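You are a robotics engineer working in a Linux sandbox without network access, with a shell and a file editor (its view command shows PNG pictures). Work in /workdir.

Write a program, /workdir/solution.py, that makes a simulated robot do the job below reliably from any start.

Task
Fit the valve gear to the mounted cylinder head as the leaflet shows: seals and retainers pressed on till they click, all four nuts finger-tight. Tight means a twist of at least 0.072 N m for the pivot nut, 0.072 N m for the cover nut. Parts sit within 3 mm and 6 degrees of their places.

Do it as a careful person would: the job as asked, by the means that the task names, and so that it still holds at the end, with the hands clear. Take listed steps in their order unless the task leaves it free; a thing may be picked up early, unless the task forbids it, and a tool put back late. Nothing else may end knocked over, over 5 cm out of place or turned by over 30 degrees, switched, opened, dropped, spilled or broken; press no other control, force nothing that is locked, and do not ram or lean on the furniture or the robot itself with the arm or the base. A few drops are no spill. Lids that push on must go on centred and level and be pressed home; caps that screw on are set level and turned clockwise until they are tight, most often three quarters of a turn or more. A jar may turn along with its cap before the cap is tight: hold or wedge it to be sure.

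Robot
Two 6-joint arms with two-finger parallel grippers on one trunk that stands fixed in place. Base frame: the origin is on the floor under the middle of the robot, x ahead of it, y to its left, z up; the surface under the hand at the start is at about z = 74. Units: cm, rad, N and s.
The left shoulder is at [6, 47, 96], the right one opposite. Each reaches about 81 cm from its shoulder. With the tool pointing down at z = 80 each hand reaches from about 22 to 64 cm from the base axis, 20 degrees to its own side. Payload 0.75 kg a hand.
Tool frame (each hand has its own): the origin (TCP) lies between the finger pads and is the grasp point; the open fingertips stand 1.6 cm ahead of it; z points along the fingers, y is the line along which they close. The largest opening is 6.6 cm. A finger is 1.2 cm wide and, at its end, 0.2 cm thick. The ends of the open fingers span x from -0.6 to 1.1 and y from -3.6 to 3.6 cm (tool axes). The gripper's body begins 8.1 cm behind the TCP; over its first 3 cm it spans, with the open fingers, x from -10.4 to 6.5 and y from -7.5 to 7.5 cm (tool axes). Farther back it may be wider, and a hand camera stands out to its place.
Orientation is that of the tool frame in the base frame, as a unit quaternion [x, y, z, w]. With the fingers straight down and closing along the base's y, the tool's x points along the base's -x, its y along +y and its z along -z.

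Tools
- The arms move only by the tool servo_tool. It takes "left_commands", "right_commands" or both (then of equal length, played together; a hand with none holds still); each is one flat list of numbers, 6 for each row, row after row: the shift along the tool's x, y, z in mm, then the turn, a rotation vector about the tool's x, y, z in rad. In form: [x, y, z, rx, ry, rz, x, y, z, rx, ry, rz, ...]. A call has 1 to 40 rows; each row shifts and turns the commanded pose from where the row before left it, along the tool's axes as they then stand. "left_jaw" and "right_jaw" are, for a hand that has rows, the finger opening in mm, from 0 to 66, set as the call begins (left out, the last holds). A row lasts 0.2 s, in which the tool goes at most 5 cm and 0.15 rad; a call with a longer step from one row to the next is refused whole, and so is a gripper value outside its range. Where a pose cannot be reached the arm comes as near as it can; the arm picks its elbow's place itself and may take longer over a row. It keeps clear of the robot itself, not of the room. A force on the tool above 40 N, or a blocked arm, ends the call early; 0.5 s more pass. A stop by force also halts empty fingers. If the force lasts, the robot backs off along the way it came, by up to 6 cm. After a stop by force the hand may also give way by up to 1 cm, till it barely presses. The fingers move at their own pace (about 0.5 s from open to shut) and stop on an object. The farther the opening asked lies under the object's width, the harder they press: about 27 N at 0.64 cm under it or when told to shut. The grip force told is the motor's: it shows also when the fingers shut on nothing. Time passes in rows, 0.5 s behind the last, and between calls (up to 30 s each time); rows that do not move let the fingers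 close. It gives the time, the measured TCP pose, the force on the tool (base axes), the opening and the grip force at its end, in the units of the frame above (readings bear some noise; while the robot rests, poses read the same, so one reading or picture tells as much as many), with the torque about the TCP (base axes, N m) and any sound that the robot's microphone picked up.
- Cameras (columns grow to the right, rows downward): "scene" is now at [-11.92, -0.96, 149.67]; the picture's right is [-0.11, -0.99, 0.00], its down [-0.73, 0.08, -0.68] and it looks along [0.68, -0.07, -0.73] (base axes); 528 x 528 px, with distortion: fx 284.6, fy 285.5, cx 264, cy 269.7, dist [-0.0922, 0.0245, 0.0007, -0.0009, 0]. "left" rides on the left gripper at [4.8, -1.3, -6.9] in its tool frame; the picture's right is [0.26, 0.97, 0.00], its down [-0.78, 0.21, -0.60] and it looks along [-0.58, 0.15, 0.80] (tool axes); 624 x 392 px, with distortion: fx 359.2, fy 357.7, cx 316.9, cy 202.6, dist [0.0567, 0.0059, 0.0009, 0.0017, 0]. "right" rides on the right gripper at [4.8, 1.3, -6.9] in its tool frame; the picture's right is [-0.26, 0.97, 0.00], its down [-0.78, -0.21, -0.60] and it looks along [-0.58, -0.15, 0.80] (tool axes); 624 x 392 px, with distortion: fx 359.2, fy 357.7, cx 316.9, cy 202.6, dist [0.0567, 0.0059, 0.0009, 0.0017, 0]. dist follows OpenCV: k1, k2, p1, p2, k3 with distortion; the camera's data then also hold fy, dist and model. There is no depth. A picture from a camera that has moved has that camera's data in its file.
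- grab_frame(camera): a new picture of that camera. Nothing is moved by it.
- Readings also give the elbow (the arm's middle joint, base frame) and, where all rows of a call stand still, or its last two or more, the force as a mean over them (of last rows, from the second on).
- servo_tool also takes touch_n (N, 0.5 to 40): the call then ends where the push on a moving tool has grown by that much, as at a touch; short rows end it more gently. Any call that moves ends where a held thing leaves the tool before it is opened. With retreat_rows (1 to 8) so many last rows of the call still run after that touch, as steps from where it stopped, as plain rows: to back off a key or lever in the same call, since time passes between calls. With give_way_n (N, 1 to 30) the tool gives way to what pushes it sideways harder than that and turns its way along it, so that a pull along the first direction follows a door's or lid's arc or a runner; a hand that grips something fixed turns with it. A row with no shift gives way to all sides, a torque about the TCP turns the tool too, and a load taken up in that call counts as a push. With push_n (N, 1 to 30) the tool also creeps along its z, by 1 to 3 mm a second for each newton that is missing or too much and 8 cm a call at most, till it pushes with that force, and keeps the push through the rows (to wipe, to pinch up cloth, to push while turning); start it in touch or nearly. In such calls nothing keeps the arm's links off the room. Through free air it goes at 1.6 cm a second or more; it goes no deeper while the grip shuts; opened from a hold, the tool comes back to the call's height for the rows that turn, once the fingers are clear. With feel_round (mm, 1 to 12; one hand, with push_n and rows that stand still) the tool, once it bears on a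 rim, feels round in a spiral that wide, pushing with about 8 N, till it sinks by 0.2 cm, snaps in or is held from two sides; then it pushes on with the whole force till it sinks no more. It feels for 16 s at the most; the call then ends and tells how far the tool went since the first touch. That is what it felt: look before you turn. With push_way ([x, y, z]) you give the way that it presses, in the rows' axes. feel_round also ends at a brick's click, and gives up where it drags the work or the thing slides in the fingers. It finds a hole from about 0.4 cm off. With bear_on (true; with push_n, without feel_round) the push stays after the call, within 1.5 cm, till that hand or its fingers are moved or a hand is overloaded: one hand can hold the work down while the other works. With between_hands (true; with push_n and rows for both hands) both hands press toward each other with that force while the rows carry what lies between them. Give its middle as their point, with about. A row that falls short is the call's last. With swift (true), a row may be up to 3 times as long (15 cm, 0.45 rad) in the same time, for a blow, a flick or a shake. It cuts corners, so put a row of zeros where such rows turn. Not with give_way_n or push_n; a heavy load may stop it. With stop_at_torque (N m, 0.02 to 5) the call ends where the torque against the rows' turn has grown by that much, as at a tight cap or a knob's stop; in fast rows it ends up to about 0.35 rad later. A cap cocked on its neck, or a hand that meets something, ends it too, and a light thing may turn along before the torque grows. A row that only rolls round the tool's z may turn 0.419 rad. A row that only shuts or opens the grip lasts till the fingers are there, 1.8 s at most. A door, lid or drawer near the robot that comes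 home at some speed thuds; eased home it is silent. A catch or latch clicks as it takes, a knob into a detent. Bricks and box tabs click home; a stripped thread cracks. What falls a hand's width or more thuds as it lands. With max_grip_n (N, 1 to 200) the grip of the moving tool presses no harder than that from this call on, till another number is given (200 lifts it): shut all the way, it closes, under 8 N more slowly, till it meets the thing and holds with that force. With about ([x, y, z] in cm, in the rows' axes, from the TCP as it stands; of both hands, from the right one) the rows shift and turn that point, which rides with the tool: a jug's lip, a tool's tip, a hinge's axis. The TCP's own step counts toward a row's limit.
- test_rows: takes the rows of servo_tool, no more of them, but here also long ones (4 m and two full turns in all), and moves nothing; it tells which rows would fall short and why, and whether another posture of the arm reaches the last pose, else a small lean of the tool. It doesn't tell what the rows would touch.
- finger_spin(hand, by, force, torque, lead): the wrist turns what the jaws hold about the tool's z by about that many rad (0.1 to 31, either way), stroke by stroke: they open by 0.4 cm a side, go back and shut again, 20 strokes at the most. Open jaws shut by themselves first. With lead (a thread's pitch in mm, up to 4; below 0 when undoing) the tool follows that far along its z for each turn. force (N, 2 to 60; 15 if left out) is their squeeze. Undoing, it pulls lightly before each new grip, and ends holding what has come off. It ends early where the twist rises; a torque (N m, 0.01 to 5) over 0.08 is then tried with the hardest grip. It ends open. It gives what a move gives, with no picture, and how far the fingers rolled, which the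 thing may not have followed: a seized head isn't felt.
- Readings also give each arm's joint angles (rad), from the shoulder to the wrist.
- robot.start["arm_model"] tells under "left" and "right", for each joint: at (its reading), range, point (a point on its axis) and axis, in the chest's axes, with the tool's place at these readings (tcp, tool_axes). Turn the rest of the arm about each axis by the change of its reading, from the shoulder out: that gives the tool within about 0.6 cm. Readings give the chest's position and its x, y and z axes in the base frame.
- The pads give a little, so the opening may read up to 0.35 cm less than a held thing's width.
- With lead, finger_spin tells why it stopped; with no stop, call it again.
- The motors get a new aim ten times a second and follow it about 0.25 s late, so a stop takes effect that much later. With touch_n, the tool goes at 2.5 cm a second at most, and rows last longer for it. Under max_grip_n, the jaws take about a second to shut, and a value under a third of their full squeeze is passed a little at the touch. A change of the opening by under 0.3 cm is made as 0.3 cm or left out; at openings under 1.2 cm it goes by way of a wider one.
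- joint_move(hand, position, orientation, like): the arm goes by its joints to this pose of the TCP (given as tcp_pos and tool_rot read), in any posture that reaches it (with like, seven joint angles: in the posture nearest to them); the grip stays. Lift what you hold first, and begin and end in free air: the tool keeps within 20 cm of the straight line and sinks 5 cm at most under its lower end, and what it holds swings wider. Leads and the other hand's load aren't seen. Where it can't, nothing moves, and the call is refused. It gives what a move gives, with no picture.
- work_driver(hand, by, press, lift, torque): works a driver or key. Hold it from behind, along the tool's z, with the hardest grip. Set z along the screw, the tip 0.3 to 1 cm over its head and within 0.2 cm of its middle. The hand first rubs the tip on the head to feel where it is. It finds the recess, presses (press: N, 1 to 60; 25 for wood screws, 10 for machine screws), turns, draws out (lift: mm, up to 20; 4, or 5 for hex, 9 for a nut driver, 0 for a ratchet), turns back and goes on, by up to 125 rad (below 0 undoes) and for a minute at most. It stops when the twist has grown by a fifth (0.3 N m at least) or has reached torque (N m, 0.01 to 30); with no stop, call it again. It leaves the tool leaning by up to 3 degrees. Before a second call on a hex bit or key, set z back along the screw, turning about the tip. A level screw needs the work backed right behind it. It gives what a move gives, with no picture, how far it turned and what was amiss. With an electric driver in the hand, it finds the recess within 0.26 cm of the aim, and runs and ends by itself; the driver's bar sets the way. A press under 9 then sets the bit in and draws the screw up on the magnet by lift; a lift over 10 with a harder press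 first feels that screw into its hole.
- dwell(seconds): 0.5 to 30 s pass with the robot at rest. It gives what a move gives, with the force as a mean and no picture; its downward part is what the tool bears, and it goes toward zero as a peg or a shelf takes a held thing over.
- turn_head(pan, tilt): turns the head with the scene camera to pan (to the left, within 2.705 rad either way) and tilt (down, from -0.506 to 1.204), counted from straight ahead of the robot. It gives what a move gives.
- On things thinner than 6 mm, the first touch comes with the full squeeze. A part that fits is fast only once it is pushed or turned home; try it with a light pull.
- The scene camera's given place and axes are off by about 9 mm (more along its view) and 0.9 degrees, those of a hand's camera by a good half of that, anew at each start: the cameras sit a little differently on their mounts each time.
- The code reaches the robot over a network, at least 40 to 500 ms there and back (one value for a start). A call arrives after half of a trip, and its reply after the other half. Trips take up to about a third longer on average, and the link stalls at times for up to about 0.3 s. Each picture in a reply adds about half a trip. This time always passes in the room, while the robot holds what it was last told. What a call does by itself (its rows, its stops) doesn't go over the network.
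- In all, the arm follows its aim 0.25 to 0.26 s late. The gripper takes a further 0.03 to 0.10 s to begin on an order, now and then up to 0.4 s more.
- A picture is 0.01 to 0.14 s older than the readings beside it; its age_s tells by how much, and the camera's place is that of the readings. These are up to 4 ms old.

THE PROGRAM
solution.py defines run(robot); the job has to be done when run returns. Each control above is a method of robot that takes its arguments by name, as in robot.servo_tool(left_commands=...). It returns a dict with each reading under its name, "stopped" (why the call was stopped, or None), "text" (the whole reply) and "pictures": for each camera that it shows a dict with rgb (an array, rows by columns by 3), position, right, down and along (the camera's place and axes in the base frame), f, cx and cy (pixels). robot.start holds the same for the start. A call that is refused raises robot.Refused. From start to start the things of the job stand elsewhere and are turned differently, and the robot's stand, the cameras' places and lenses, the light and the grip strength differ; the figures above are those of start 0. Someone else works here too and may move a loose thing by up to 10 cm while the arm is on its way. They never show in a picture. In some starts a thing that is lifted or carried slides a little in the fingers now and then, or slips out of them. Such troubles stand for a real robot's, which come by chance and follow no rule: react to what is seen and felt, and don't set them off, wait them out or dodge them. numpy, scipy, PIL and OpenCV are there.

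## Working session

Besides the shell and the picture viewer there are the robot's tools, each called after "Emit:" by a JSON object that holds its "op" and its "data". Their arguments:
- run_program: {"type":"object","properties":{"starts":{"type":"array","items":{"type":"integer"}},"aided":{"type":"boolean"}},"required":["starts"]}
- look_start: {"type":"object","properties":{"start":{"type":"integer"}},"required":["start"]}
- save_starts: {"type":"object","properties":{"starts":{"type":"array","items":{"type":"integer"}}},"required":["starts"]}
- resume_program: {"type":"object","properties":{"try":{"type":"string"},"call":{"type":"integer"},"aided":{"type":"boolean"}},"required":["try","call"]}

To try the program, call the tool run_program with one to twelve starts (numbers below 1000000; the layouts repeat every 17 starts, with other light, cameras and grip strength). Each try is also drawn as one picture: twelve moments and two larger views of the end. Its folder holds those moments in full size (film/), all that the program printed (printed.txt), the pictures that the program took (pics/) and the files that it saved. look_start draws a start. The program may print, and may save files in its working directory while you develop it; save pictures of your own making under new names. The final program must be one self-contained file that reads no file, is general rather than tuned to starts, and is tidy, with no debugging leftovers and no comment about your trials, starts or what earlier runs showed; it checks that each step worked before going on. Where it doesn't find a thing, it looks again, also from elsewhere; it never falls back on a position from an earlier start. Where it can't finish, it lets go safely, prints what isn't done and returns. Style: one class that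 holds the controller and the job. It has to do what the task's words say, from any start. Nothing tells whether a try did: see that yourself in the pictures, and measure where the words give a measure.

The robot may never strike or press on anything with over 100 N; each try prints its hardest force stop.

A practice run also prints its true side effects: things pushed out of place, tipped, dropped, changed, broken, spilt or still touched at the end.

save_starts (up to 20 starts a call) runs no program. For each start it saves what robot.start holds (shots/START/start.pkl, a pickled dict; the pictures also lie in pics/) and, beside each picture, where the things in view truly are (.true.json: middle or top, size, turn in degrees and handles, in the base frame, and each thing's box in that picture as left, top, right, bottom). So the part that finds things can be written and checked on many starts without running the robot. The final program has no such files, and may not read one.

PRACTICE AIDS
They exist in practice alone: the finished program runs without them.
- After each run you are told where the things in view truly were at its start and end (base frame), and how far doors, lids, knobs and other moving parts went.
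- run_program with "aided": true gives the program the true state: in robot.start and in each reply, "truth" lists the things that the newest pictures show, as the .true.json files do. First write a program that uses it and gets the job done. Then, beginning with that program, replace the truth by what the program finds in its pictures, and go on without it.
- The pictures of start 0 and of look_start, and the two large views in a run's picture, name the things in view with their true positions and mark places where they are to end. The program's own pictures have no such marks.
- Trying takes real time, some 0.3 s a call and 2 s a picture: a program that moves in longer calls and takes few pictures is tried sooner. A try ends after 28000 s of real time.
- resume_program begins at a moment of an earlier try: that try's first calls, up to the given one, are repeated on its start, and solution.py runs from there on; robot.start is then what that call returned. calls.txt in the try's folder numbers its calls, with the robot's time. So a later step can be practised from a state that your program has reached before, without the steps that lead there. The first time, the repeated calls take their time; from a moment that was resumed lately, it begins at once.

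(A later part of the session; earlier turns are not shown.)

```bash
cd /workdir; cat src/c_parts.py src/d_arm.py
```

```text
# ------------------------------------------------------------ the hand, the head, the parts

def box(x0, x1, half, z0, z1, y=0.0, edges="lhs"):
    return prism(rounded(x0, x1, half) + [0, y], z0, z1, edges=edges)


def slab(first, second, edges="lhs"):
    """A bar along x between two cross sections, each (x, half width, bottom, top)."""
    return solid(*([(x, w, z0), (x, -w, z0), (x, -w, z1), (x, w, z1)] for x, w, z0, z1 in (first, second)), edges=edges)


@functools.lru_cache(maxsize=200)
def fingers_form(opening, whole=False):
    """The fingers at an opening, in the tool's frame; whole, with the rest of the hand."""
    sections = [(1.6, -0.56, 0.56, 0.0, 0.16), (-2.6, -0.58, 1.43, 0.4, 2.0), (-4.3, -1.1, 2.5, 0.45, 3.0),
                (-8.1, -1.5, 2.5, 0.45, 3.2)]
    solids = []
    for side in (1, -1):
        rings = [[(x, side * (opening / 2 + y), z) for x, y in ((x0, y0), (x1, y0), (x1, y1), (x0, y1))]
                 for z, x0, x1, y0, y1 in sections]
        solids += [solid(rings[k], rings[k + 1], edges="" if k else "ls") for k in range(3)]
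    if whole:
        solids += [box(-1.8, 2.6, 7.5, -11.1, -8.1), box(2.6, 6.5, 2.6, -9.5, -6.2), box(-10.4, -1.8, 3.5, -14.5, -10.2),
                   box(-3.2, 3.2, 3.5, -22, -11.1)]
    return shape(solids, 0.12)


def head_form():
    """The cylinder head; x points to its back, and its origin lies on the table under the cover studs."""
    wall = rounded(-5.01, 5.01, 5.11, 2.02, 3)
    solids = [box(-6.05, 6.85, 7.45, 0, 0.95), prism(rounded(-5.61, 5.83, 6.11, 2.43, 3), 0.95, 7.27, edges="h"),
              prism(wall, 7.7, 8.3, [post(0.42, 7.7, 8.3, 2.8, y, edges="h") for y in (2.2, -2.2)], edges="l"),
              prism(wall, 8.3, 9.3, [rounded(-4.39, 4.39, 4.49, 1.46, 3)], edges="hs"), post(0.84, 8.3, 9.3, 2.4)]
    for side in (1, -1):
        solids += [post(0.9, 7.7, 9.3, 0, 5.7 * side), post(0.8, 8.3, 8.6, -2.3, 2.2 * side),
                   post(0.85, 8.3, 9.3, 0.4, 2.2 * side), post(0.52, 9.3, 12.14, 0.4, 2.2 * side),
                   post(0.32, 8.6, 11.06, -2.3, 2.2 * side), post(0.36, 9.3, 15.0, 0, 5.7 * side, edges="ls")]
        for x, y, radius, low, high, top in ((0, 5.7, 0.39, 15.0, 16.0, 0.31), (0.4, 2.2, 0.38, 12.14, 14.0, 0.3),
                                             (-2.3, 2.2, 0.26, 11.06, 12.3, 0.18)):
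            solids += [post(radius, low, high - 0.1, x, y * side, edges="s"),
                       post(radius, high - 0.1, high, x, y * side, top, edges="hs")]
        solids += [prism(circle(0.55, x, 6.5 * side, 6), 0.95, 1.33) for x in (-5.07, 5.92)]
    return shape(solids, 0.2)


def part_forms():
    """Each part stands on its origin, turned as it goes on the head."""
    holes = [circle(radius, x, y) for y in (2.2, -2.2) for radius, x in ((0.586, 0), (0.352, 2.4))]
    rim, pipe = rounded(-5.0, 5.0, 5.1, 2.0, 3), circle(0.4, 0, 6.28, 12)
    return {
        "seal": shape([post(0.645, 0, 0.9, bore=0.345)]),
        "spring": shape([post(1.125, 0, 3.0, bore=0.85)]),
        "retainer": shape([post(1.18, 0.45, 0.9, bore=0.3), post(0.8, 0, 0.45, bore=0.3)]),
        "plate": shape([prism(rounded(-1.05, 3.27, 3.3, 0.8), 0, 0.2, holes, "hs"), box(0.44, 2.77, 0.67, 0.2, 1.55)], 0.12),
        "rod": shape([post(0.3, 0.15, 10.75)], 0.2),
        "rocker": shape([post(0.85, 0, 0.89, bore=0.52), post(0.715, 0, 0.745, 2.4),
                         slab((-0.5, 0.67, 0.25, 0.86), (-3.21, 0.4, 0.26, 0.735), "hs"),
                         slab((0.5, 0.66, 0.25, 0.86), (2.4, 0.6, 0.38, 0.78), "s"),
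                         post(0.715, 0.745, 1.0, 2.4, top=0.46, edges="hs")], 0.1),
        "pivot nut": shape([prism(circle(0.81, sides=6), 0, 1.2, [circle(0.405)])], 0.1),
        "gasket": shape([prism(rim, 0, 0.2, [rounded(-4.315, 4.315, 4.42, 1.37, 3)])]
                        + [post(0.89, 0, 0.2, 0, y, bore=0.455) for y in (5.7, -5.7)], 0.2),
        "cover": shape([prism(rim, 0, 5.17), prism(rim, 5.17, 5.59, edges="hs", top=rounded(-4.54, 4.54, 4.63, 1.55, 3)),
                        box(-2.87, 2.87, 0.89, 5.59, 7.0),
                        solid(np.c_[np.full(12, 2.87), pipe], np.c_[np.full(12, 4.3), pipe], edges="hs")]
                       + [post(0.9, 0, 5.5, 0, y, bore=0.42) for y in (5.7, -5.7)], 0.2),
        "cover nut": shape([prism(circle(0.755, sides=6), 0.12, 1.0, [circle(0.405)]), post(0.9, 0, 0.12, bore=0.405)], 0.1),
        "stand": shape([box(-1.5, 1.5, 4.0, 0, 3.0)], 0.2),
        "head": head_form()}


def cloud_of(form, gap=0.3):
    """Points all over a shape's sides and tops, for keeping the hand clear of it."""
    points = []
    for body in form.solids:
        step = gap * (1.6 if body.radius > 6 else 1)
        points += [row[:3] for row in edge_samples(body, gap, "lh")]
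        after_low, after_high, lid = np.roll(body.low, -1, 0), np.roll(body.high, -1, 0), body.high.mean(0)
        for a, b, c, d in zip(body.low, after_low, body.high, after_high):
            across = np.linspace(0, 1, int(norm(b - a) / step) + 1, endpoint=False)[:, None]
            low, high = a + (b - a) * across, c + (d - c) * across
            side = [low + (high - low) * share for share in np.linspace(0, 1, int(norm(c - a) / step) + 2)]
            top = [high + (lid - high) * share for share in np.linspace(0, 1, int(norm(lid - c) / step) + 2)]
            spots = np.vstack(side + top)
            for hole in body.holes:
                spots = spots[(spots @ hole.normals[:-2].T - hole.offsets[:-2]).max(1) > 0]
            points += list(spots)
    points = np.array(points)
    return points[np.unique(np.round(points / (0.6 * gap)), axis=0, return_index=True)[1]]


# The turn after which a thing looks the same; 0 for a round one.
PERIOD = {"seal": 0, "spring": 0, "retainer": 0, "rod": 0, "pivot nut": math.pi / 3, "cover nut": math.pi / 3,
          "gasket": math.pi, "stand": math.pi, "plate": 2 * math.pi, "rocker": 2 * math.pi, "cover": 2 * math.pi,
          "head": 2 * math.pi}


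def grips_of(name):
    """Where a part is taken: (x, y, height of the fingertips, heading of the hand, width, cost)."""
    both = (0, math.pi)
    if name == "plate":
        return ([(x, 0, 0.8, way, 1.34, 0.0) for x in (1.6, 2.2) for way in both]
                + [(1.6, 0, 0.8, way + math.pi / 2, 2.33, 0.0) for way in both])
    if name == "rocker":
        return [(x, 0, 0.42, way, width, cost) for x, width, cost in ((0, 1.7, 0.0), (-1.6, 1.2, 0.6)) for way in both]
    if name == "gasket":
        corners = [(side * 3.0 + 1.6 * math.cos(a), -3.1 + 1.6 * math.sin(a), a + math.pi / 2)
                   for side, angles in ((1, (-15, -45, -75)), (-1, (-105, -135, -165))) for a in np.array(angles) * DEG]
        sides = [(x, -4.76, 0.0) for x in (-2.3, 2.3)] + [(-4.66, y, math.pi / 2) for y in (-2.3, 0, 2.3)]
        return [(x, y, 0.05, heading + way, 0.67, cost) for spots, cost in ((sides, 0.0), (corners, 0.4))
                for x, y, heading in spots for way in both]
    if name == "cover":
        return ([(x, 0, 6.1, way, 1.78, 0.3 * abs(x)) for x in (-1.8, 0, 1.8) for way in both]
                + [(0, y, 4.2, way + math.pi / 2, 1.8, 4.0) for y in (5.85, -5.85) for way in both])
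    height, width = {"seal": (0.4, 1.3), "spring": (2.0, 2.3), "retainer": (0.52, 2.4), "rod": (9.0, 0.6),
                     "pivot nut": (0.6, 1.4), "cover nut": (0.55, 1.3)}[name]
    return [(0, 0, height, 30 * DEG, width, 0.0)]


def hand_pose(spot, heading, tilt, over):
    """The tool's pose with its fingertips at the spot."""
    axes = tool_axes(heading, tilt, over)
    return pose(np.array(spot, float) - 1.6 * axes[:, 2], axes=axes)


def seat(name, x, y, z, gates, leave=None):
    """A part's place on the head, the heights at which it meets a stud's tip, a step or a hole, and where to let go."""
    return Record(name=name, place=pose([x, y, z]), gates=gates, entry=gates[0], leave=z if leave is None else leave,
                  period=0 if "nut" in name else PERIOD[name])


def assembly():
    """The leaflet's steps in their order."""
    sides = (1, -1)
    return [[seat("seal", -2.3, 2.2 * s, 8.9, [12.3], 11.7) for s in sides],
            [seat("spring", -2.3, 2.2 * s, 8.4, [12.3], 8.9) for s in sides],
            [seat("retainer", -2.3, 2.2 * s, 11.1, [12.3], 11.7) for s in sides],
            [seat("plate", 0.4, 0, 9.3, [14.0, 12.14], 9.6)],
            [seat("rod", 2.8, 2.2 * s, 1.5, [9.5, 8.4], 2.0) for s in sides],
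            [seat("rocker", 0.4, 2.2 * s, 12.14, [14.0], 12.3) for s in sides],
            [seat("pivot nut", 0.4, 2.2 * s, 13.05, [14.0], 13.8) for s in sides],
            [seat("gasket", 0, 0, 9.3, [16.0], 9.6)],
            [seat("cover", 0, 0, 9.5, [16.0], 9.7)],
            [seat("cover nut", 0, 5.7 * s, 15.0, [16.0], 15.8) for s in sides]]


SQUEEZE = {"gasket": 6.0}

# The parts that click home: their height, and the opening at which both fingertips stand on them.
PRESSED = {"seal": (0.9, 0.92), "retainer": (0.9, 1.3)}


# -------------------------------------------------------------------------- kinematics

JOINTS = [0, 1, 3, 4, 5, 6]


def about_y(angle):
    c, s = math.cos(angle), math.sin(angle)
    return np.array([[c, 0, s], [0, 1, 0], [-s, 0, c]])


def about_z(angle):
    c, s = math.cos(angle), math.sin(angle)
    return np.array([[c, -s, 0], [s, c, 0], [0, 0, 1]])


def links_of(model, chest):
    """An arm's measures, from the robot's own model of it."""
    at, points = np.array(model["at"])[JOINTS], np.array(model["point"])[JOINTS] + chest
    side = np.sign(model["axis"][0][2])
    upper = about_y(-at[1]) @ about_z(-side * at[0]) @ (points[2] - points[1])
    return Record(shoulder=points[1], upper=upper * [1, 0, 1], fore=norm(points[4] - points[2]),
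                  hand=norm(model["tcp"] + chest - points[4]), signs=np.array([side, 1, 1, side, 1, side]),
                  limits=np.array(model["range"])[JOINTS])


def forward(links, q, full=False):
    """The tool's pose at these joint angles; in full, also a point on each joint's axis, and the axes."""
    waist = about_z(q[0])
    fore = waist @ about_y(q[1] + q[2])
    rolled = fore @ about_z(q[3])
    axes = rolled @ about_y(q[4]) @ about_z(q[5])
    elbow = links.shoulder + waist @ about_y(q[1]) @ links.upper
    wrist = elbow + fore[:, 2] * links.fore
    tool = pose(wrist + axes[:, 2] * links.hand, axes=axes)
    if not full:
        return tool
    return (tool, np.array([links.shoulder, links.shoulder, elbow, wrist, wrist, wrist]),
            np.array([UP, waist[:, 1], waist[:, 1], fore[:, 2], rolled[:, 1], axes[:, 2]]))


def jacobian_of(links, q):
    tool, points, axes = forward(links, q, True)
    return np.vstack([np.cross(axes, tool[:3, 3] - points).T, axes.T])


def inverse(links, tool, bend=1):
    """The joint angles for a tool pose, with the wrist bent this way, or None out of reach."""
    wrist = tool[:3, 3] - tool[:3, 2] * links.hand - links.shoulder
    upper, fore, distance = norm(links.upper), links.fore, norm(wrist)
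    if not 12 < distance < upper + fore:
        return None
    crook = math.atan2(links.upper[0], links.upper[2])
    lift = math.acos((distance ** 2 + upper ** 2 - fore ** 2) / (2 * distance * upper))
    a, b = bearing(wrist), math.acos(wrist[2] / distance) - lift - crook
    c = math.acos((distance ** 2 - upper ** 2 - fore ** 2) / (2 * upper * fore)) + crook
    rest = (about_z(a) @ about_y(b + c)).T @ tool[:3, :3]
    return np.array([a, b, c, math.atan2(bend * rest[1, 2], bend * rest[0, 2]), bend * lean_of(rest),
                     math.atan2(bend * rest[2, 1], -bend * rest[2, 0])])


def weight_on(links, q):
    """Roughly the torque (N m) that the arm's own weight puts on each joint."""
    tool, points, axes = forward(links, q, True)
    masses = [(0.8, (points[1] + points[2]) / 2, 2), (0.9, (points[2] + 2 * points[3]) / 3, 3),
              (0.9, apply(tool, [-1, 0, -10]), 6)]
    return sum(np.sum(axes * np.cross(middle - points, -0.098 * mass * UP), 1) * (np.arange(6) < count)
               for mass, middle, count in masses)


def tool_axes(heading, tilt, over):
    """The fingers down and tilted toward the heading, with the camera over them or under them."""
    return about_z(heading) @ about_y(math.pi - tilt) @ about_z(math.pi * over)


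def carried_to(point, origin):
    """How a small shift and turn about the origin moves a pose that lies at the point."""
    out = np.eye(6)
    out[:3, 3:] = np.cross(np.eye(3), point - origin).T
    return out


def spread_along(axes, spread):
    """The covariance, in base axes, of shifts and turns with these spreads along the given axes."""
    both = np.kron(np.eye(2), axes[:3, :3]) * spread
    return both @ both.T
```

```bash
cd /workdir; cat src/e_drive.py src/f_see.py
```

```text
# ----------------------------------------------------------------------------- the job

# A joint trails its command by bias + way * play + load * sag + way * |load| * drag (degrees, N m).
LAG = np.array([[0, 0.14, 0, 0], [0, 0.45, -0.13, 0.06], [0, 0.42, -0.05, 0], [0, 0.15, -0.6, 0], [0, 0.2, -0.3, 0],
                [0, 0.12, 0, 0]]) * DEG
LAG_SPREAD = np.array([[0.1, 0.05, 0, 0], [0.4, 0.25, 0.04, 0.03], [0.3, 0.2, 0.06, 0.02], [0.15, 0.05, 0.3, 0],
                       [0.2, 0.08, 0.3, 0], [0.2, 0.05, 0, 0]]) * DEG
LAG_NOISE = np.array([0.06, 0.1, 0.13, 0.12, 0.13, 0.14]) * DEG
GIVE = np.array([0.33, 0.33, 0.3, 0.6, 0.55, 1.0]) * DEG

# What the readings miss: six joint offsets, three joints' bending, the base's place, the hand's seat.
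ERROR_SPREAD = np.r_[np.array([1.2, 1.2, 1.5, 4, 4, 5, 0.05, 0.1, 0.3]) * DEG, [0.15] * 3, [0.08] * 3, [0.3 * DEG] * 3]
BENDING = [1, 2, 4]


class Trouble(Exception):
    pass


class ValveGearJob:
    """Drives both arms by their cameras and fits the valve gear, part by part."""

    def __init__(self, robot):
        self.robot, self.reply, self.sounds = robot, robot.start, []
        self.forms = part_forms()
        self.clouds = {name: cloud_of(form) for name, form in self.forms.items()}
        self.things, self.sightings, self.head = [], [], None
        self.arms = [self.new_arm(name, 18 * k) for k, name in enumerate(("left", "right"))]
        self.belief = np.diag(np.tile(ERROR_SPREAD, 2) ** 2)
        self.take_in(robot.start)

    def new_arm(self, name, first):
        start = self.robot.start
        links = links_of(start["arm_model"][name], np.array(start["chest position"]))
        mount = inv(self.read_pose(start, name)) @ view_of(start["pictures"][name]).read
        return Record(name=name, links=links, side=np.sign(links.shoulder[1]), mount=mount, error=np.zeros(18),
                      slots=np.arange(first, first + 18), lag=LAG.copy(), lag_cover=[np.diag(s ** 2) for s in LAG_SPREAD],
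                      aim=None, way=np.zeros(6), synced=False, holds=None, parked=False)

    # ------------------------------------------------------------------------ readings

    @staticmethod
    def read_pose(reply, name):
        return pose(reply[name + "_tcp_pos"], axes=Rotation.from_quat(reply[name + "_tool_rot"]).as_matrix())

    def call(self, control, **arguments):
        reply = getattr(self.robot, control)(**arguments)
        self.take_in(reply)
        return reply

    def take_in(self, reply):
        self.reply = reply
        self.sounds += [word for word in ("click", "snap", "thud", "crack") if word in reply["text"]]
        weights = np.repeat([100, 700], 3)
        for arm in self.arms:
            q = np.array(reply[arm.name + "_joint angles"])[JOINTS] * arm.links.signs
            miss = step_between(forward(arm.links, q), self.read_pose(reply, arm.name)) * weights
            rates = jacobian_of(arm.links, q) * weights[:, None]
            arm.q = q + np.linalg.solve(rates.T @ rates + np.eye(6) * 1500 ** 2, rates.T @ miss)
            arm.opening, arm.squeeze = reply[arm.name + "_grip_width"], reply[arm.name + "_finger_force"]
            arm.force = np.array(reply.get(arm.name + "_mean force", reply[arm.name + "_contact_force"]))

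    # ------------------------------------------------------------- where the hands truly are

    @staticmethod
    def joint_error(arm, q):
        error = arm.error[:6].copy()
        error[BENDING] += arm.error[6:9] * weight_on(arm.links, q)[BENDING]
        return error

    def tool(self, arm, q=None):
        q = arm.q if q is None else q
        place = shifted(forward(arm.links, q + self.joint_error(arm, q)), arm.error[9:12])
        return place @ nudged(np.eye(4), arm.error[12:])

    def joints_for(self, arm, tool):
        """The joint readings at which the tool truly has this pose, or None if there are none."""
        q = inverse(arm.links, shifted(tool @ inv(nudged(np.eye(4), arm.error[12:])), -arm.error[9:12]))
        if q is not None:
            q = wrap(q - self.joint_error(arm, q - arm.error[:6]))
            if np.all((q > arm.links.limits[:, 0] + 0.02) & (q < arm.links.limits[:, 1] - 0.02)) and q[2] > 0.33:
                return q
        return None

    def error_rates(self, arm, q, point):
        """How a pose seen at this point moves with each of the arm's errors."""
        tool, points, axes = forward(arm.links, q + self.joint_error(arm, q), True)
        joints = np.vstack([np.cross(axes, point - points).T, axes.T])
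        return np.c_[joints, (joints * weight_on(arm.links, q))[:, BENDING], np.eye(6)[:, :3],
                     carried_to(point, tool[:3, 3]) @ np.kron(np.eye(2), tool[:3, :3])]

    # ------------------------------------------------------------------------- motion

    @staticmethod
    def lag_terms(arm, q, way):
        load = weight_on(arm.links, q)
        return np.c_[np.ones(6), way, load, way * np.abs(load)]

    def lag_at(self, arm, q, way):
        return np.sum(arm.lag * self.lag_terms(arm, q, way), 1)

    def learn_lag(self, arm, distance):
        """After a move through free air, updates how far each joint trails its command."""
        terms = self.lag_terms(arm, arm.q, arm.way)
        for j, cover in enumerate(arm.lag_cover):
            cover[0, 0] += (LAG_NOISE[j] * (0.25 + 0.04 * min(distance, 25))) ** 2
            if abs(arm.way[j]) > 0.95:
                gain = cover @ terms[j] / (terms[j] @ cover @ terms[j] + LAG_NOISE[j] ** 2)
                arm.lag[j] += gain * np.clip(arm.aim[j] - arm.q[j] - arm.lag[j] @ terms[j], -1.5 * DEG, 1.5 * DEG)
                cover -= np.outer(gain, terms[j] @ cover)
        arm.lag[:, 1] = arm.lag[:, 1].clip(0.3 * LAG[:, 1], 2.5 * LAG[:, 1])

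    def sync(self, arm, q=None):
        """Commands the arm by an absolute pose, so that its command is known exactly again."""
        q = arm.q + self.lag_at(arm, arm.q, np.zeros(6)) if q is None else q
        place = forward(arm.links, q)
        self.call("joint_move", hand=arm.name, position=place[:3, 3].tolist(),
                  orientation=Rotation.from_matrix(place[:3, :3]).as_quat().tolist(),
                  like=np.insert(q * arm.links.signs, 2, 0).tolist())
        arm.aim, arm.synced = q, True

    def send(self, arm, aims, opening=None, **options):
        """Plays joint commands, a row each; tells whether they ran through."""
        rows, here = [], forward(arm.links, arm.aim)
        for aim in aims:
            start, goal = here, forward(arm.links, aim)
            step = step_between(start, goal)
            count = int(max(norm(step[:3]) / 4.8, norm(step[3:]) / 0.145)) + 1
            for k in range(count):
                there = nudged(start, step * (k + 1) / count)
                rows.append([*(inv(here) @ there)[:3, 3] * 10, *turn_vector(inv(here) @ there)])
                here = there
        if opening is not None:
            options[arm.name + "_jaw"] = float(np.clip(opening * 10, 0, 66))
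        arm.aim, arm.parked = aims[-1], False
        for first in range(0, len(rows), 40):
            reply = self.call("servo_tool", **{arm.name + "_commands": np.ravel(rows[first:first + 40]).tolist()}, **options)
            if reply["stopped"] or "commanded pose" in reply["text"]:
                arm.aim, arm.synced = arm.q.copy(), False
                for cover, noise in zip(arm.lag_cover, LAG_NOISE):
                    cover[0, 0] += (4 * noise) ** 2
                return False
        return True

    def glide(self, arm, path, speed=4.0, free=True, push=None, pause=0, **options):
        """Moves through joint waypoints, leading each joint by its lag; speed is in cm a row."""
        path = np.array([arm.q, *path])
        poses = [forward(arm.links, q) for q in path]
        steps = np.array([step_between(a, b) for a, b in zip(poses, poses[1:])])
        lengths = np.max([np.linalg.norm(steps[:, :3], axis=1), np.linalg.norm(steps[:, 3:], axis=1) * 28,
                          np.abs(np.diff(path, axis=0)).max(1) * 24], 0)
        marks = np.r_[0, np.cumsum(lengths + 1e-9)]
        count = int(marks[-1] / speed + (2.5 if marks[-1] > 2 * speed else 1.0))
        pace = np.minimum(np.minimum(np.arange(count) + 0.6, count - np.arange(count) - 0.4), 2)
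        middle, edge = self.lag_at(arm, arm.q, np.zeros(6)), self.lag_at(arm, arm.q, np.ones(6))
        moving = np.ptp(path, axis=0) > 0.35 * LAG_NOISE
        way, last, aims = ((arm.aim - arm.q - middle) / (edge - middle)).clip(-1, 1), arm.q, []
        for mark in np.cumsum(pace) / pace.sum() * marks[-1]:
            q = np.array([np.interp(mark, marks, column) for column in path.T])
            way, last, lead = (way + (q - last) / (0.2 * LAG_NOISE)).clip(-1, 1) * moving, q, 0
            if push is not None:
                lead = GIVE * (jacobian_of(arm.links, q)[:3].T @ push) / 100
                way = (lead / (0.1 * DEG)).clip(-1, 1)
            aims.append(q + self.lag_at(arm, q, way) + lead)
        arm.way = way
        done = self.send(arm, [arm.aim] * pause + aims, **options)
        if done and free and push is None:
            self.learn_lag(arm, marks[-1])
        return done

    def line(self, arm, goals, start=None):
        """Joint waypoints along straight lines through the tool poses, or None if they leave the reach."""
        here, path = self.tool(arm) if start is None else start, []
        for goal in goals:
            step = step_between(here, goal)
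            count = int(max(norm(step[:3]) / 1.0, norm(step[3:]) / 0.1)) + 1
            path += [self.joints_for(arm, blend(here, goal, (k + 1) / count)) for k in range(count)]
            here = goal
        if any(q is None for q in path) or np.abs(np.diff([path[0], *path], axis=0)).max() > 0.8:
            return None
        return path

    def slide(self, arm, *goals, speed=1.5, **options):
        path = self.line(arm, goals)
        if path is None:
            raise Trouble("a pose is out of reach")
        return self.glide(arm, path, speed, **options)

    def wiggle(self, arm, goal, radius, loops):
        """Moves to a pose while the wrist draws small circles."""
        end, count = self.joints_for(arm, goal), 8 * loops
        if end is None:
            raise Trouble("a pose is out of reach")
        path, angles = np.linspace(arm.q, end, count + 1)[1:], np.arange(1, count + 1) * math.pi / 4
        swing = radius / arm.links.hand * np.minimum(np.minimum(angles / 4, (angles[-1] - angles) / 2), 1)
        path[:, 3] += swing * np.sin(angles) / max(math.sin(end[4]), 0.4)
        path[:, 4] += swing * np.cos(angles)
        return self.glide(arm, path, max(radius, norm(step_between(self.tool(arm), goal)[:3]) / count), free=False)

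    def settle(self, arm, goal, across=0.04, height=0.1, point=(0, 0, 1.4), turned=0.6 * DEG, tries=6):
        """Corrects the tool till a point that rides with it lies where the goal has it."""
        for _ in range(tries):
            here = self.tool(arm)
            miss = apply(goal, point) - apply(here, point)
            if norm(miss[:2]) < across and abs(miss[2]) < height and norm(step_between(here, goal)[3:]) < turned:
                return True
            self.slide(arm, goal, speed=0.6)
        return False

    def grip(self, arm, opening, rows=3, **options):
        return self.send(arm, [arm.aim] * rows, opening, **options)

    # ------------------------------------------------------------------------- seeing

    def look(self, arm):
        view = view_of(self.robot.grab_frame(camera=arm.name)["pictures"][arm.name])
        view.arm, view.q, view.opening = arm, arm.q.copy(), arm.opening
        view.held = [(fingers_form(round(arm.opening, 2)), inv(arm.mount))]
        view.pose = self.tool(arm) @ arm.mount
        return view

    def find_mount(self, arm, views):
        """Finds the camera's place on the hand from the fingertips' outlines; tells whether they fit."""
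        cover = spread_along(arm.mount, [0.7, 0.7, 1.2, *[0.6 * DEG] * 3])
        places = [pose(arm.mount[:3, 2] * shift) for shift in np.linspace(-2.2, 2.2, 19)]
        shown = [(Record(**{**vars(view), "pose": arm.mount, "held": []}), fingers_form(round(view.opening, 2)))
                 for view in views]
        starts = [fit(view, form, np.eye(4), cover, start=start).pose
                  for view, form in shown for start in sweep(view, form, places, 90, keep=4)]
        fits = max(([fit(view, form, np.eye(4), cover, reach=5, start=start) for view, form in shown] for start in starts),
                   key=lambda row: sum(f.score for f in row))
        self.note("fingers", np.array([f.score for f in fits]), np.array([f.pose[2, 3] for f in fits]))
        if np.mean([f.score for f in fits]) < 0.55:
            return False
        info = np.linalg.inv(cover) + sum(f.info for f in fits)
        step = np.linalg.solve(info, sum(f.info @ step_between(np.eye(4), f.measured) for f in fits))
        arm.mount = inv(nudged(np.eye(4), step)) @ arm.mount
        for view in views:
            view.held = [(view.held[0][0], inv(arm.mount))]
            view.pose = self.tool(arm, view.q) @ arm.mount
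        return True

    def new_thing(self, name, place, doubt=2.0):
        """A thing that stands on the table about here."""
        loose = name == "gasket"
        turned = 1e-3 if PERIOD[name] == 0 else 0.15
        spread = np.array([doubt, doubt, 0.4 if loose else 0.01, *[0.08 if loose else 0.001] * 2, turned])
        return Record(name=name, form=self.forms[name], pose=place, rest=place, spread=spread, slots=None, seat=None,
                      misses=0)

    def sight_noise(self, view, thing):
        """What the arm's play and a picture's blur add to a sighting, as a covariance."""
        eye, point = view.pose[:3, 3], thing.pose[:3, 3]
        rates = carried_to(point, self.tool(view.arm, view.q)[:3, 3]) * np.repeat([0.035, 0.1 * DEG], 3)
        ray, pixel = point - eye, norm(point - eye) / (view.f * thing.form.radius)
        depth = np.r_[ray * 0.5 * pixel, 0, 0, 0]
        return rates @ rates.T + np.outer(depth, depth) + np.diag(np.repeat([0, pixel], 3) ** 2)

    def doubt_of(self, view, thing):
        """The covariance of the pose at which this view should show the thing."""
        rates = self.error_rates(view.arm, view.q, thing.pose[:3, 3])
        if thing.slots is None:
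            cover = rates @ self.belief[np.ix_(view.arm.slots, view.arm.slots)] @ rates.T + np.diag(thing.spread ** 2)
        else:
            slots, rates = np.r_[view.arm.slots, thing.slots], np.c_[rates, -np.eye(6)]
            cover = rates @ self.belief[np.ix_(slots, slots)] @ rates.T
        return 2 * (cover + self.sight_noise(view, thing))

    def blockers(self, view, thing):
        """The things that may stand between the camera and this one."""
        eye, middle = view.pose[:3, 3], apply(thing.pose, thing.form.centre)
        out = []
        for other in self.things:
            to = apply(other.pose, other.form.centre) - eye
            along = np.clip(to @ unit(middle - eye), 0, norm(middle - eye))
            if other is not thing and norm(to - unit(middle - eye) * along) < other.form.radius + thing.form.radius:
                out.append((other.form, other.pose))
        return out

    def search(self, view, thing, cover, yaws=(0.0,)):
        """The best fit of a thing's shape within its doubt."""
        ray = apply(thing.pose, thing.form.centre) - view.pose[:3, 3]
        flat, size = np.eye(3) - np.outer(unit(ray), unit(ray)), thing.form.radius * view.f / norm(ray)
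        across = math.sqrt(np.linalg.eigvalsh(flat @ cover[:3, :3] @ flat)[-1]) * view.f / norm(ray)
        depth = math.sqrt(unit(ray) @ cover[:3, :3] @ unit(ray))
        others, starts = self.blockers(view, thing), [thing.pose]
        if across > 4 or len(yaws) > 1:
            shares = (0, -0.8, 0.8, -1.6, 1.6) if depth / norm(ray) * size > 2.5 else (0,)
            places = [nudged(thing.pose, np.r_[unit(ray) * depth * share, 0, 0, yaw]) for share in shares for yaw in yaws]
            starts = sweep(view, thing.form, places, min(2.5 * across + 4, 110), others, keep=4 + len(yaws) // 3)
        fits = [fit(view, thing.form, nudged(thing.pose, np.r_[np.zeros(5), yaw_of(start @ inv(thing.pose)) * (len(yaws) > 1)]),
                    cover, others, reach=min(8.0, 3 + 2 * across), start=start) for start in starts]
        return max(fits, key=lambda f: f.score * min(f.length, 12) / 12 - 0.004 * f.surprise ** 2)

    def sight(self, view, thing, least=0.42, yaws=(0.0,)):
        """Looks for a thing where it is believed to be; a sighting corrects it and the arm's errors."""
        view.pose = self.tool(view.arm, view.q) @ view.arm.mount
        found = self.search(view, thing, self.doubt_of(view, thing), yaws)
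        if found.score < least or found.length < 8 or found.surprise > 5:
            return None
        self.record(view, thing, found)
        return found

    def record(self, view, thing, found):
        noise = self.sight_noise(view, thing) + np.diag([0, 0, 0, 0, 0, PERIOD[thing.name] == 0]) + np.eye(6) * 1e-9
        weight = found.info - found.info @ np.linalg.solve(found.info + np.linalg.inv(noise), found.info)
        if thing.slots is None:
            thing.pose = thing.rest = pose([*found.pose[:2, 3], thing.rest[2, 3]], yaw_of(found.pose))
            thing.spread = np.r_[5, 5, thing.spread[2:]]
        relative = inv(view.pose) @ found.pose
        self.sightings.append(Record(arm=view.arm, q=view.q, thing=thing, weight=weight,
                                     relative=inv(view.pose) @ found.measured))
        self.calibrate()
        view.pose = self.tool(view.arm, view.q) @ view.arm.mount
        found.pose = view.pose @ relative

    def calibrate(self):
        """Solves for the arms' errors and the things' poses that explain all sightings best."""
        things = list({id(s.thing): s.thing for s in self.sightings}.values())
        for k, thing in enumerate(things):
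            thing.slots = np.arange(6) + 36 + 6 * k
        stiffness = 1 / np.concatenate([ERROR_SPREAD, ERROR_SPREAD] + [thing.spread for thing in things]) ** 2
        for _ in range(6):
            info = np.diag(stiffness)
            pull = -stiffness * np.concatenate([arm.error for arm in self.arms]
                                               + [step_between(thing.rest, thing.pose) for thing in things])
            for s in self.sightings:
                seen = self.tool(s.arm, s.q) @ s.arm.mount @ s.relative
                miss = step_between(s.thing.pose, seen)
                miss[5] = wrap(miss[5], PERIOD[s.thing.name] or 1e-3)
                slots, rates = np.r_[s.arm.slots, s.thing.slots], np.c_[self.error_rates(s.arm, s.q, seen[:3, 3]), -np.eye(6)]
                s.misfit = math.sqrt(max(miss @ s.weight @ miss, 0))
                weighted = rates.T @ s.weight * min(1, 4 / (s.misfit + 1e-9))
                info[np.ix_(slots, slots)] += weighted @ rates
                pull[slots] -= weighted @ miss
            self.belief = np.linalg.inv(info)
            step = self.belief @ pull
            for arm in self.arms:
                arm.error = arm.error + step[arm.slots]
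            for thing in things:
                thing.pose = nudged(thing.pose, step[thing.slots])
            if step @ info @ step < 1:
                break
```

```bash
cd /workdir; cat src/g_plan.py
```

```text
    # ----------------------------------------------------------------------- planning

    def clearance(self, tool, opening, skip=None, load=None, limit=1.5):
        """How far the hand, and a (shape, pose in the hand) that it carries, keep from the things and the table."""
        hand = fingers_form(round(min(opening, 6.6), 1), True)
        body = apply(tool, hand.corners[48:])[:, 2].min() - TABLE - 0.6
        gap = min(limit, body)
        for form, place in [(hand, tool)] + ([(load[0], tool @ load[1])] if load else []):
            back, middle = inv(place), apply(place, form.centre)
            low = apply(place, form.corners)[:, 2].min()
            for thing in self.things:
                centre = apply(thing.pose, thing.form.centre)
                if thing is not skip and norm(centre - middle) < form.radius + thing.form.radius + limit:
                    cloud = self.clouds[thing.name]
                    cloud = cloud[cloud[:, 2] > low - thing.pose[2, 3] - limit - 1]
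                    gap = gap_to(form, apply(back @ thing.pose, cloud), gap)
        return gap

    def strain(self, arm, tool):
        """How ill a pose suits the arm; infinite out of reach."""
        q = self.joints_for(arm, tool)
        if q is None or q[2] < 0.42 or q[4] < 0.2 or abs(q[5]) > 2.98 or tool[0, 3] > self.head.pose[0, 3] + 17:
            return math.inf
        return (3 * (max(0.8 - q[2], 0) / 0.4) ** 2 + max(0.55 - q[4], 0) * 3 + max(abs(q[5]) - 2.8, 0) * 5
                + 0.3 * abs(q[3]))

    def holds_of(self, name):
        """All the ways to hold a part, each with the tool's pose in the part's frame."""
        holds = []
        for (x, y, z, heading, width, cost), tilt, over in itertools.product(grips_of(name), np.arange(0, 51, 5) * DEG, (0, 1)):
            z = z if name == "gasket" else max(z, 0.56 * math.sin(tilt) + (0.2 if name == "cover nut" else 0.1))
            slant = abs(tilt - 30 * DEG) if over else tilt + 30 * DEG
            holds.append(Record(place=hand_pose([x, y, z], heading, tilt, over), width=width, tilt=tilt, over=over,
                                cost=cost + tilt + 4 * max(tilt - 35 * DEG, 0), slant=(slant / (30 * DEG)) ** 2))
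        return holds

    @staticmethod
    def turns_of(place, period):
        """The poses in which a thing of this symmetry looks as it does at the place."""
        step = period or 10 * DEG
        return [place @ pose(yaw=step * k) for k in range(round(2 * math.pi / step))]

    def stand_off(self, arm, tool, skip):
        """A pose behind and above a grasp from which the camera sees the thing, or None."""
        for back, up in ((5, 2), (4, 4), (6, 0.5), (2, 6), (3, 1.5)):
            place = shifted(tool, up * UP - back * tool[:3, 2])
            if self.strain(arm, place) < math.inf and all(
                    self.clearance(blend(shifted(tool, 1.2 * UP), place, share), 2.5 + share, skip) > 0.4 for share in (1, 0.5)):
                return place
        return None

    def reach_cost(self, arm, hold, place, thing):
        """The cost of taking or leaving a thing at this pose on the table."""
        tool = place @ hold.place
        was, thing.pose = thing.pose, place
        own = self.clearance(tool, hold.width + 0.7, limit=0.3)
        thing.pose = was
        if own < 0.12:
            return math.inf
        gap = min(self.clearance(shifted(tool, up * UP), hold.width + 0.9, thing) for up in (0, 1.2))
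        if gap < 0.15 or self.stand_off(arm, tool, thing) is None:
            return math.inf
        return 1.5 * max(1.2 - gap, 0) ** 2 + 3 * (0.3 - own)

    def depth_for(self, hold, place, spot, thing):
        """How low the hand can take a part toward its seat, and the hand's least clearance on the way."""
        lowest, least = math.inf, 0.6
        for z in np.linspace(spot.entry + 1, spot.leave, int((spot.entry + 1 - spot.leave) / 0.6) + 2):
            gap = self.clearance(shifted(place, (z - spot.place[2, 3]) * UP) @ hold.place, hold.width + 0.4, thing, limit=0.6)
            if gap < 0.14:
                break
            lowest, least = z, min(least, gap)
        return lowest, least

    def seat_cost(self, hold, place, spot, thing):
        lowest, least = self.depth_for(hold, place, spot, thing)
        if lowest > max(min(spot.entry - 1.2, spot.gates[-1] - 0.5), spot.leave + 0.01):
            return math.inf
        for angle in (20, 40, 60) if "nut" in spot.name else ():
            turned = place @ pose(UP * (spot.leave - spot.place[2, 3]), -angle * DEG) @ hold.place
            least = min(least, self.clearance(turned, hold.width + 0.8, thing, limit=0.6))
        return 0.6 * (lowest - spot.leave) + 2 * (0.6 - least) if least > 0.14 else math.inf

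    def choices(self, arm, hold, places, moves):
        """Rows of (strain, pose) for the poses that the arm reaches with this hold, also after the moves; best first."""
        rows = []
        for place in places:
            cost = self.strain(arm, place @ hold.place)
            for move in moves:
                if cost < math.inf:
                    cost = max(cost, 0.6 * self.strain(arm, place @ move @ hold.place))
            if cost < math.inf:
                rows.append((cost, place))
        return sorted(rows, key=lambda row: row[0])

    @staticmethod
    def cheapest(rows, extra, bound=math.inf):
        """The row of (cost, pose) that is best once a further, slowly reckoned cost is added."""
        best = (bound, None)
        for cost, place in rows:
            if cost >= best[0] - 0.05:
                break
            best = min(best, (cost + extra(place), place), key=lambda row: row[0])
        return best if best[1] is not None else (math.inf, None)

    def plan_carry(self, thing, spot):
        """How to take a thing on toward its seat: straight there, or first to a better place on the table."""
        starts = self.turns_of(thing.pose, PERIOD[thing.name])
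        ends = self.turns_of(self.head.pose @ spot.place, spot.period)
        lift = pose(UP * (3.6 if thing.name == "rod" else 2.0))
        moves = [pose(UP * (spot.entry + 1.3 - spot.place[2, 3]))]
        moves += [pose(UP, -angle * DEG) for angle in (30, 60) if "nut" in thing.name]
        ways = [Record(arm=arm, hold=hold, taking=self.choices(arm, hold, starts, [lift]), take=None, fit=None,
                       fitting=self.choices(arm, hold, ends, moves))
                for arm in self.arms for hold in self.holds_of(thing.name)]
        fine = 0.1 if thing.name in ("gasket", "cover", "pivot nut", "cover nut") else 0.6

        def take(way):
            way.take = way.take or self.cheapest(way.taking, lambda at: self.reach_cost(way.arm, way.hold, at, thing))
            return way.take[0] + way.hold.cost

        def fitted(way):
            way.fit = way.fit or self.cheapest(way.fitting, lambda at: self.seat_cost(way.hold, at, spot, thing))
            return way.fit[0] + fine * way.hold.slant

        def ranked(rough, exact, count):
            rows = []
            for way in sorted(ways, key=rough):
                if rough(way) == math.inf or (len(rows) >= count and rough(way) > rows[count - 1][0]):
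                    break
                rows = sorted(rows + [(exact(way), way)], key=lambda row: row[0])
            return [row for row in rows[:count] if row[0] < math.inf]

        def first(rows):
            return rows[0][0] if rows else math.inf

        plan = None
        for cost, way in ranked(lambda w: first(w.taking) + first(w.fitting) + w.hold.cost + fine * w.hold.slant,
                                lambda w: take(w) + fitted(w), 1):
            plan = Record(cost=cost, arm=way.arm, hold=way.hold, start=way.take[1], end=way.fit[1], final=True)
        if plan and plan.cost < 4.5:
            return plan
        takers = ranked(lambda w: first(w.taking) + w.hold.cost, take, 14)
        fitters = ranked(lambda w: first(w.fitting) + w.hold.cost + fine * w.hold.slant, lambda w: fitted(w) + w.hold.cost, 10)
        return self.plan_stop(thing, takers, fitters, plan) if takers and fitters else plan

    def plan_stop(self, thing, takers, fitters, plan):
        """Improves on a plan, if it can, by setting the thing down where a better hold can take it over."""
        rows = []
        for place in self.free_places(thing):
            for yaw in np.arange(0, PERIOD[thing.name] or 1e-3, 15 * DEG):
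                turns = self.turns_of(pose(place, yaw), PERIOD[thing.name] or 20 * DEG)
                legs = [sorted([(cost + strain, way, at) for cost, way in ways
                                for strain, at in self.choices(way.arm, way.hold, turns, [])[:3]], key=lambda leg: leg[0])
                        for ways in (takers, fitters)]
                if all(legs):
                    rows.append((legs[0][0][0] + legs[1][0][0] + 2.5, legs))
        for rough, legs in sorted(rows, key=lambda row: row[0])[:40]:
            if plan and rough > plan.cost - 0.3:
                break
            best = [self.cheapest([(leg[0], leg) for leg in side[:6]],
                                  lambda leg: self.reach_cost(leg[1].arm, leg[1].hold, leg[2], thing)) for side in legs]
            cost = best[0][0] + best[1][0] + 2.5
            if cost < (plan.cost if plan else math.inf):
                _, way, end = best[0][1]
                plan = Record(cost=cost, arm=way.arm, hold=way.hold, start=way.take[1], end=end, final=False)
        return plan

    def free_places(self, thing, count=7):
        """Places on the table before the head with the most room round them, for both arms to reach."""
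        rows, chosen = [], []
        for x, y in itertools.product(self.head.pose[0, 3] - np.arange(9, 19.1, 1.5), np.arange(-26, 26.1, 2)):
            place = np.array([x, y, TABLE])
            room = min(np.linalg.norm((apply(other.pose, self.clouds[other.name][::7]) - place)[:, :2], axis=1).min()
                       for other in self.things if other is not thing) - thing.form.radius
            if room > 1.0 and x - thing.form.radius > self.head.pose[0, 3] - 23:
                rows.append((min(room, 4.0) - 0.06 * abs(y), place))
        for _, place in sorted(rows, key=lambda row: -row[0]):
            if len(chosen) < count and all(norm(place - other) > 5 for other in chosen):
                chosen.append(place)
        return chosen

    def plan_strokes(self, spot, width):
        """The arm, the hand's tilt and the range of headings for turning a nut on its stud."""
        best, tips = (math.inf, None), apply(self.head.pose @ spot.place, [0, 0, 0.6])
        for arm, tilt, over in itertools.product(self.arms, np.arange(0, 46, 5) * DEG, (0, 1)):
            headings = bearing(tips - arm.links.shoulder) + np.arange(120, -121, -15) * DEG
            costs = np.array([max(self.strain(arm, hand_pose(tips + up * UP, heading, tilt, over)) for up in (0, 1))
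                              for heading in headings])
            if np.sum(costs < math.inf) < 5 or tilt + costs.min() > best[0]:
                continue
            for k in np.flatnonzero(costs < math.inf):
                room = self.clearance(hand_pose(tips, headings[k], tilt, over), width + 0.9, limit=0.8)
                costs[k] += 4 * (0.8 - room) if room > 0.2 else math.inf
            for steps, extra in ((8, 0.0), (4, 1.0)):
                for k in range(len(headings) - steps):
                    joints = [self.joints_for(arm, hand_pose(tips, heading, tilt, over)) for heading in headings[k:k + steps + 1]]
                    cost = costs[k:k + steps + 1].max() + extra + tilt + 0.5 * over
                    if cost < best[0] and np.abs(np.diff(joints, axis=0)).max() < 0.8:
                        best = (cost, Record(arm=arm, tilt=tilt, over=over, first=headings[k], last=headings[k + steps]))
        return best[1]

    def travel(self, arm, goal, opening=None):
        """Takes the hand to a pose through free air, over whatever stands between."""
        for other in self.arms:
            if other is not arm and not other.parked:
                self.park(other)
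        end = self.joints_for(arm, goal)
        if end is None:
            raise Trouble("a pose is out of reach")
        self.swing(arm, end, opening)

    def swing(self, arm, end, opening=None):
        held = arm.holds
        skip, load = (held.thing, (held.thing.form, held.place)) if held else (None, None)
        width = max(arm.opening, opening or 0)

        def gap(q):
            return self.clearance(self.tool(arm, q), width, skip, load, 2.0)

        def raised(q, height):
            tool = self.tool(arm, q)
            rise = max(height - tool[2, 3], 0) / norm((tool[:3, 3] - arm.links.shoulder)[:2])
            return q - [0, min(rise, 0.5), 0, 0, -0.5 * min(rise, 0.5, arm.links.limits[4, 1] - 0.1 - q[4]), 0]

        far = norm(self.tool(arm, end)[:3, 3] - self.tool(arm)[:3, 3]) > 8 or np.abs(end - arm.q).max() > 0.5
        hang = held.thing.form.radius if held else 0
        needs, best = (gap(arm.q), gap(end)), (-math.inf, None)
        for height in TABLE + np.array([9 + hang if far else 0, 13, 17, 21, 25, 30, 35]):
            path = [arm.q, raised(arm.q, height), raised(end, height), end]
            counts = [int(np.abs(b - a).max() / 0.03) + 1 for a, b in zip(path, path[1:])]
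            samples = np.vstack([np.linspace(a, b, n + 1)[1:] for a, b, n in zip(path, path[1:], counts)])
            worst = math.inf
            for q in samples[np.random.default_rng(0).permutation(len(samples))]:
                need = min(1.5, *(0.7 * have + 12 * np.abs(q - at).max() for have, at in zip(needs, (arm.q, end))))
                worst = min(worst, gap(q) - need)
                if worst < min(best[0], 0):
                    break
            best = max(best, (worst, samples), key=lambda row: row[0])
            if worst >= 0:
                break
        if not arm.synced and needs[0] > 1.9:
            self.sync(arm)
        if not self.glide(arm, best[1], 4.0 if far else 2.0, opening=opening):
            raise Trouble("the arm was stopped on its way")

    def park(self, arm):
        self.swing(arm, self.joints_for(arm, pose([27, 44 * arm.side, 108], axes=tool_axes(0, 0, 0))))
        arm.parked = True
```

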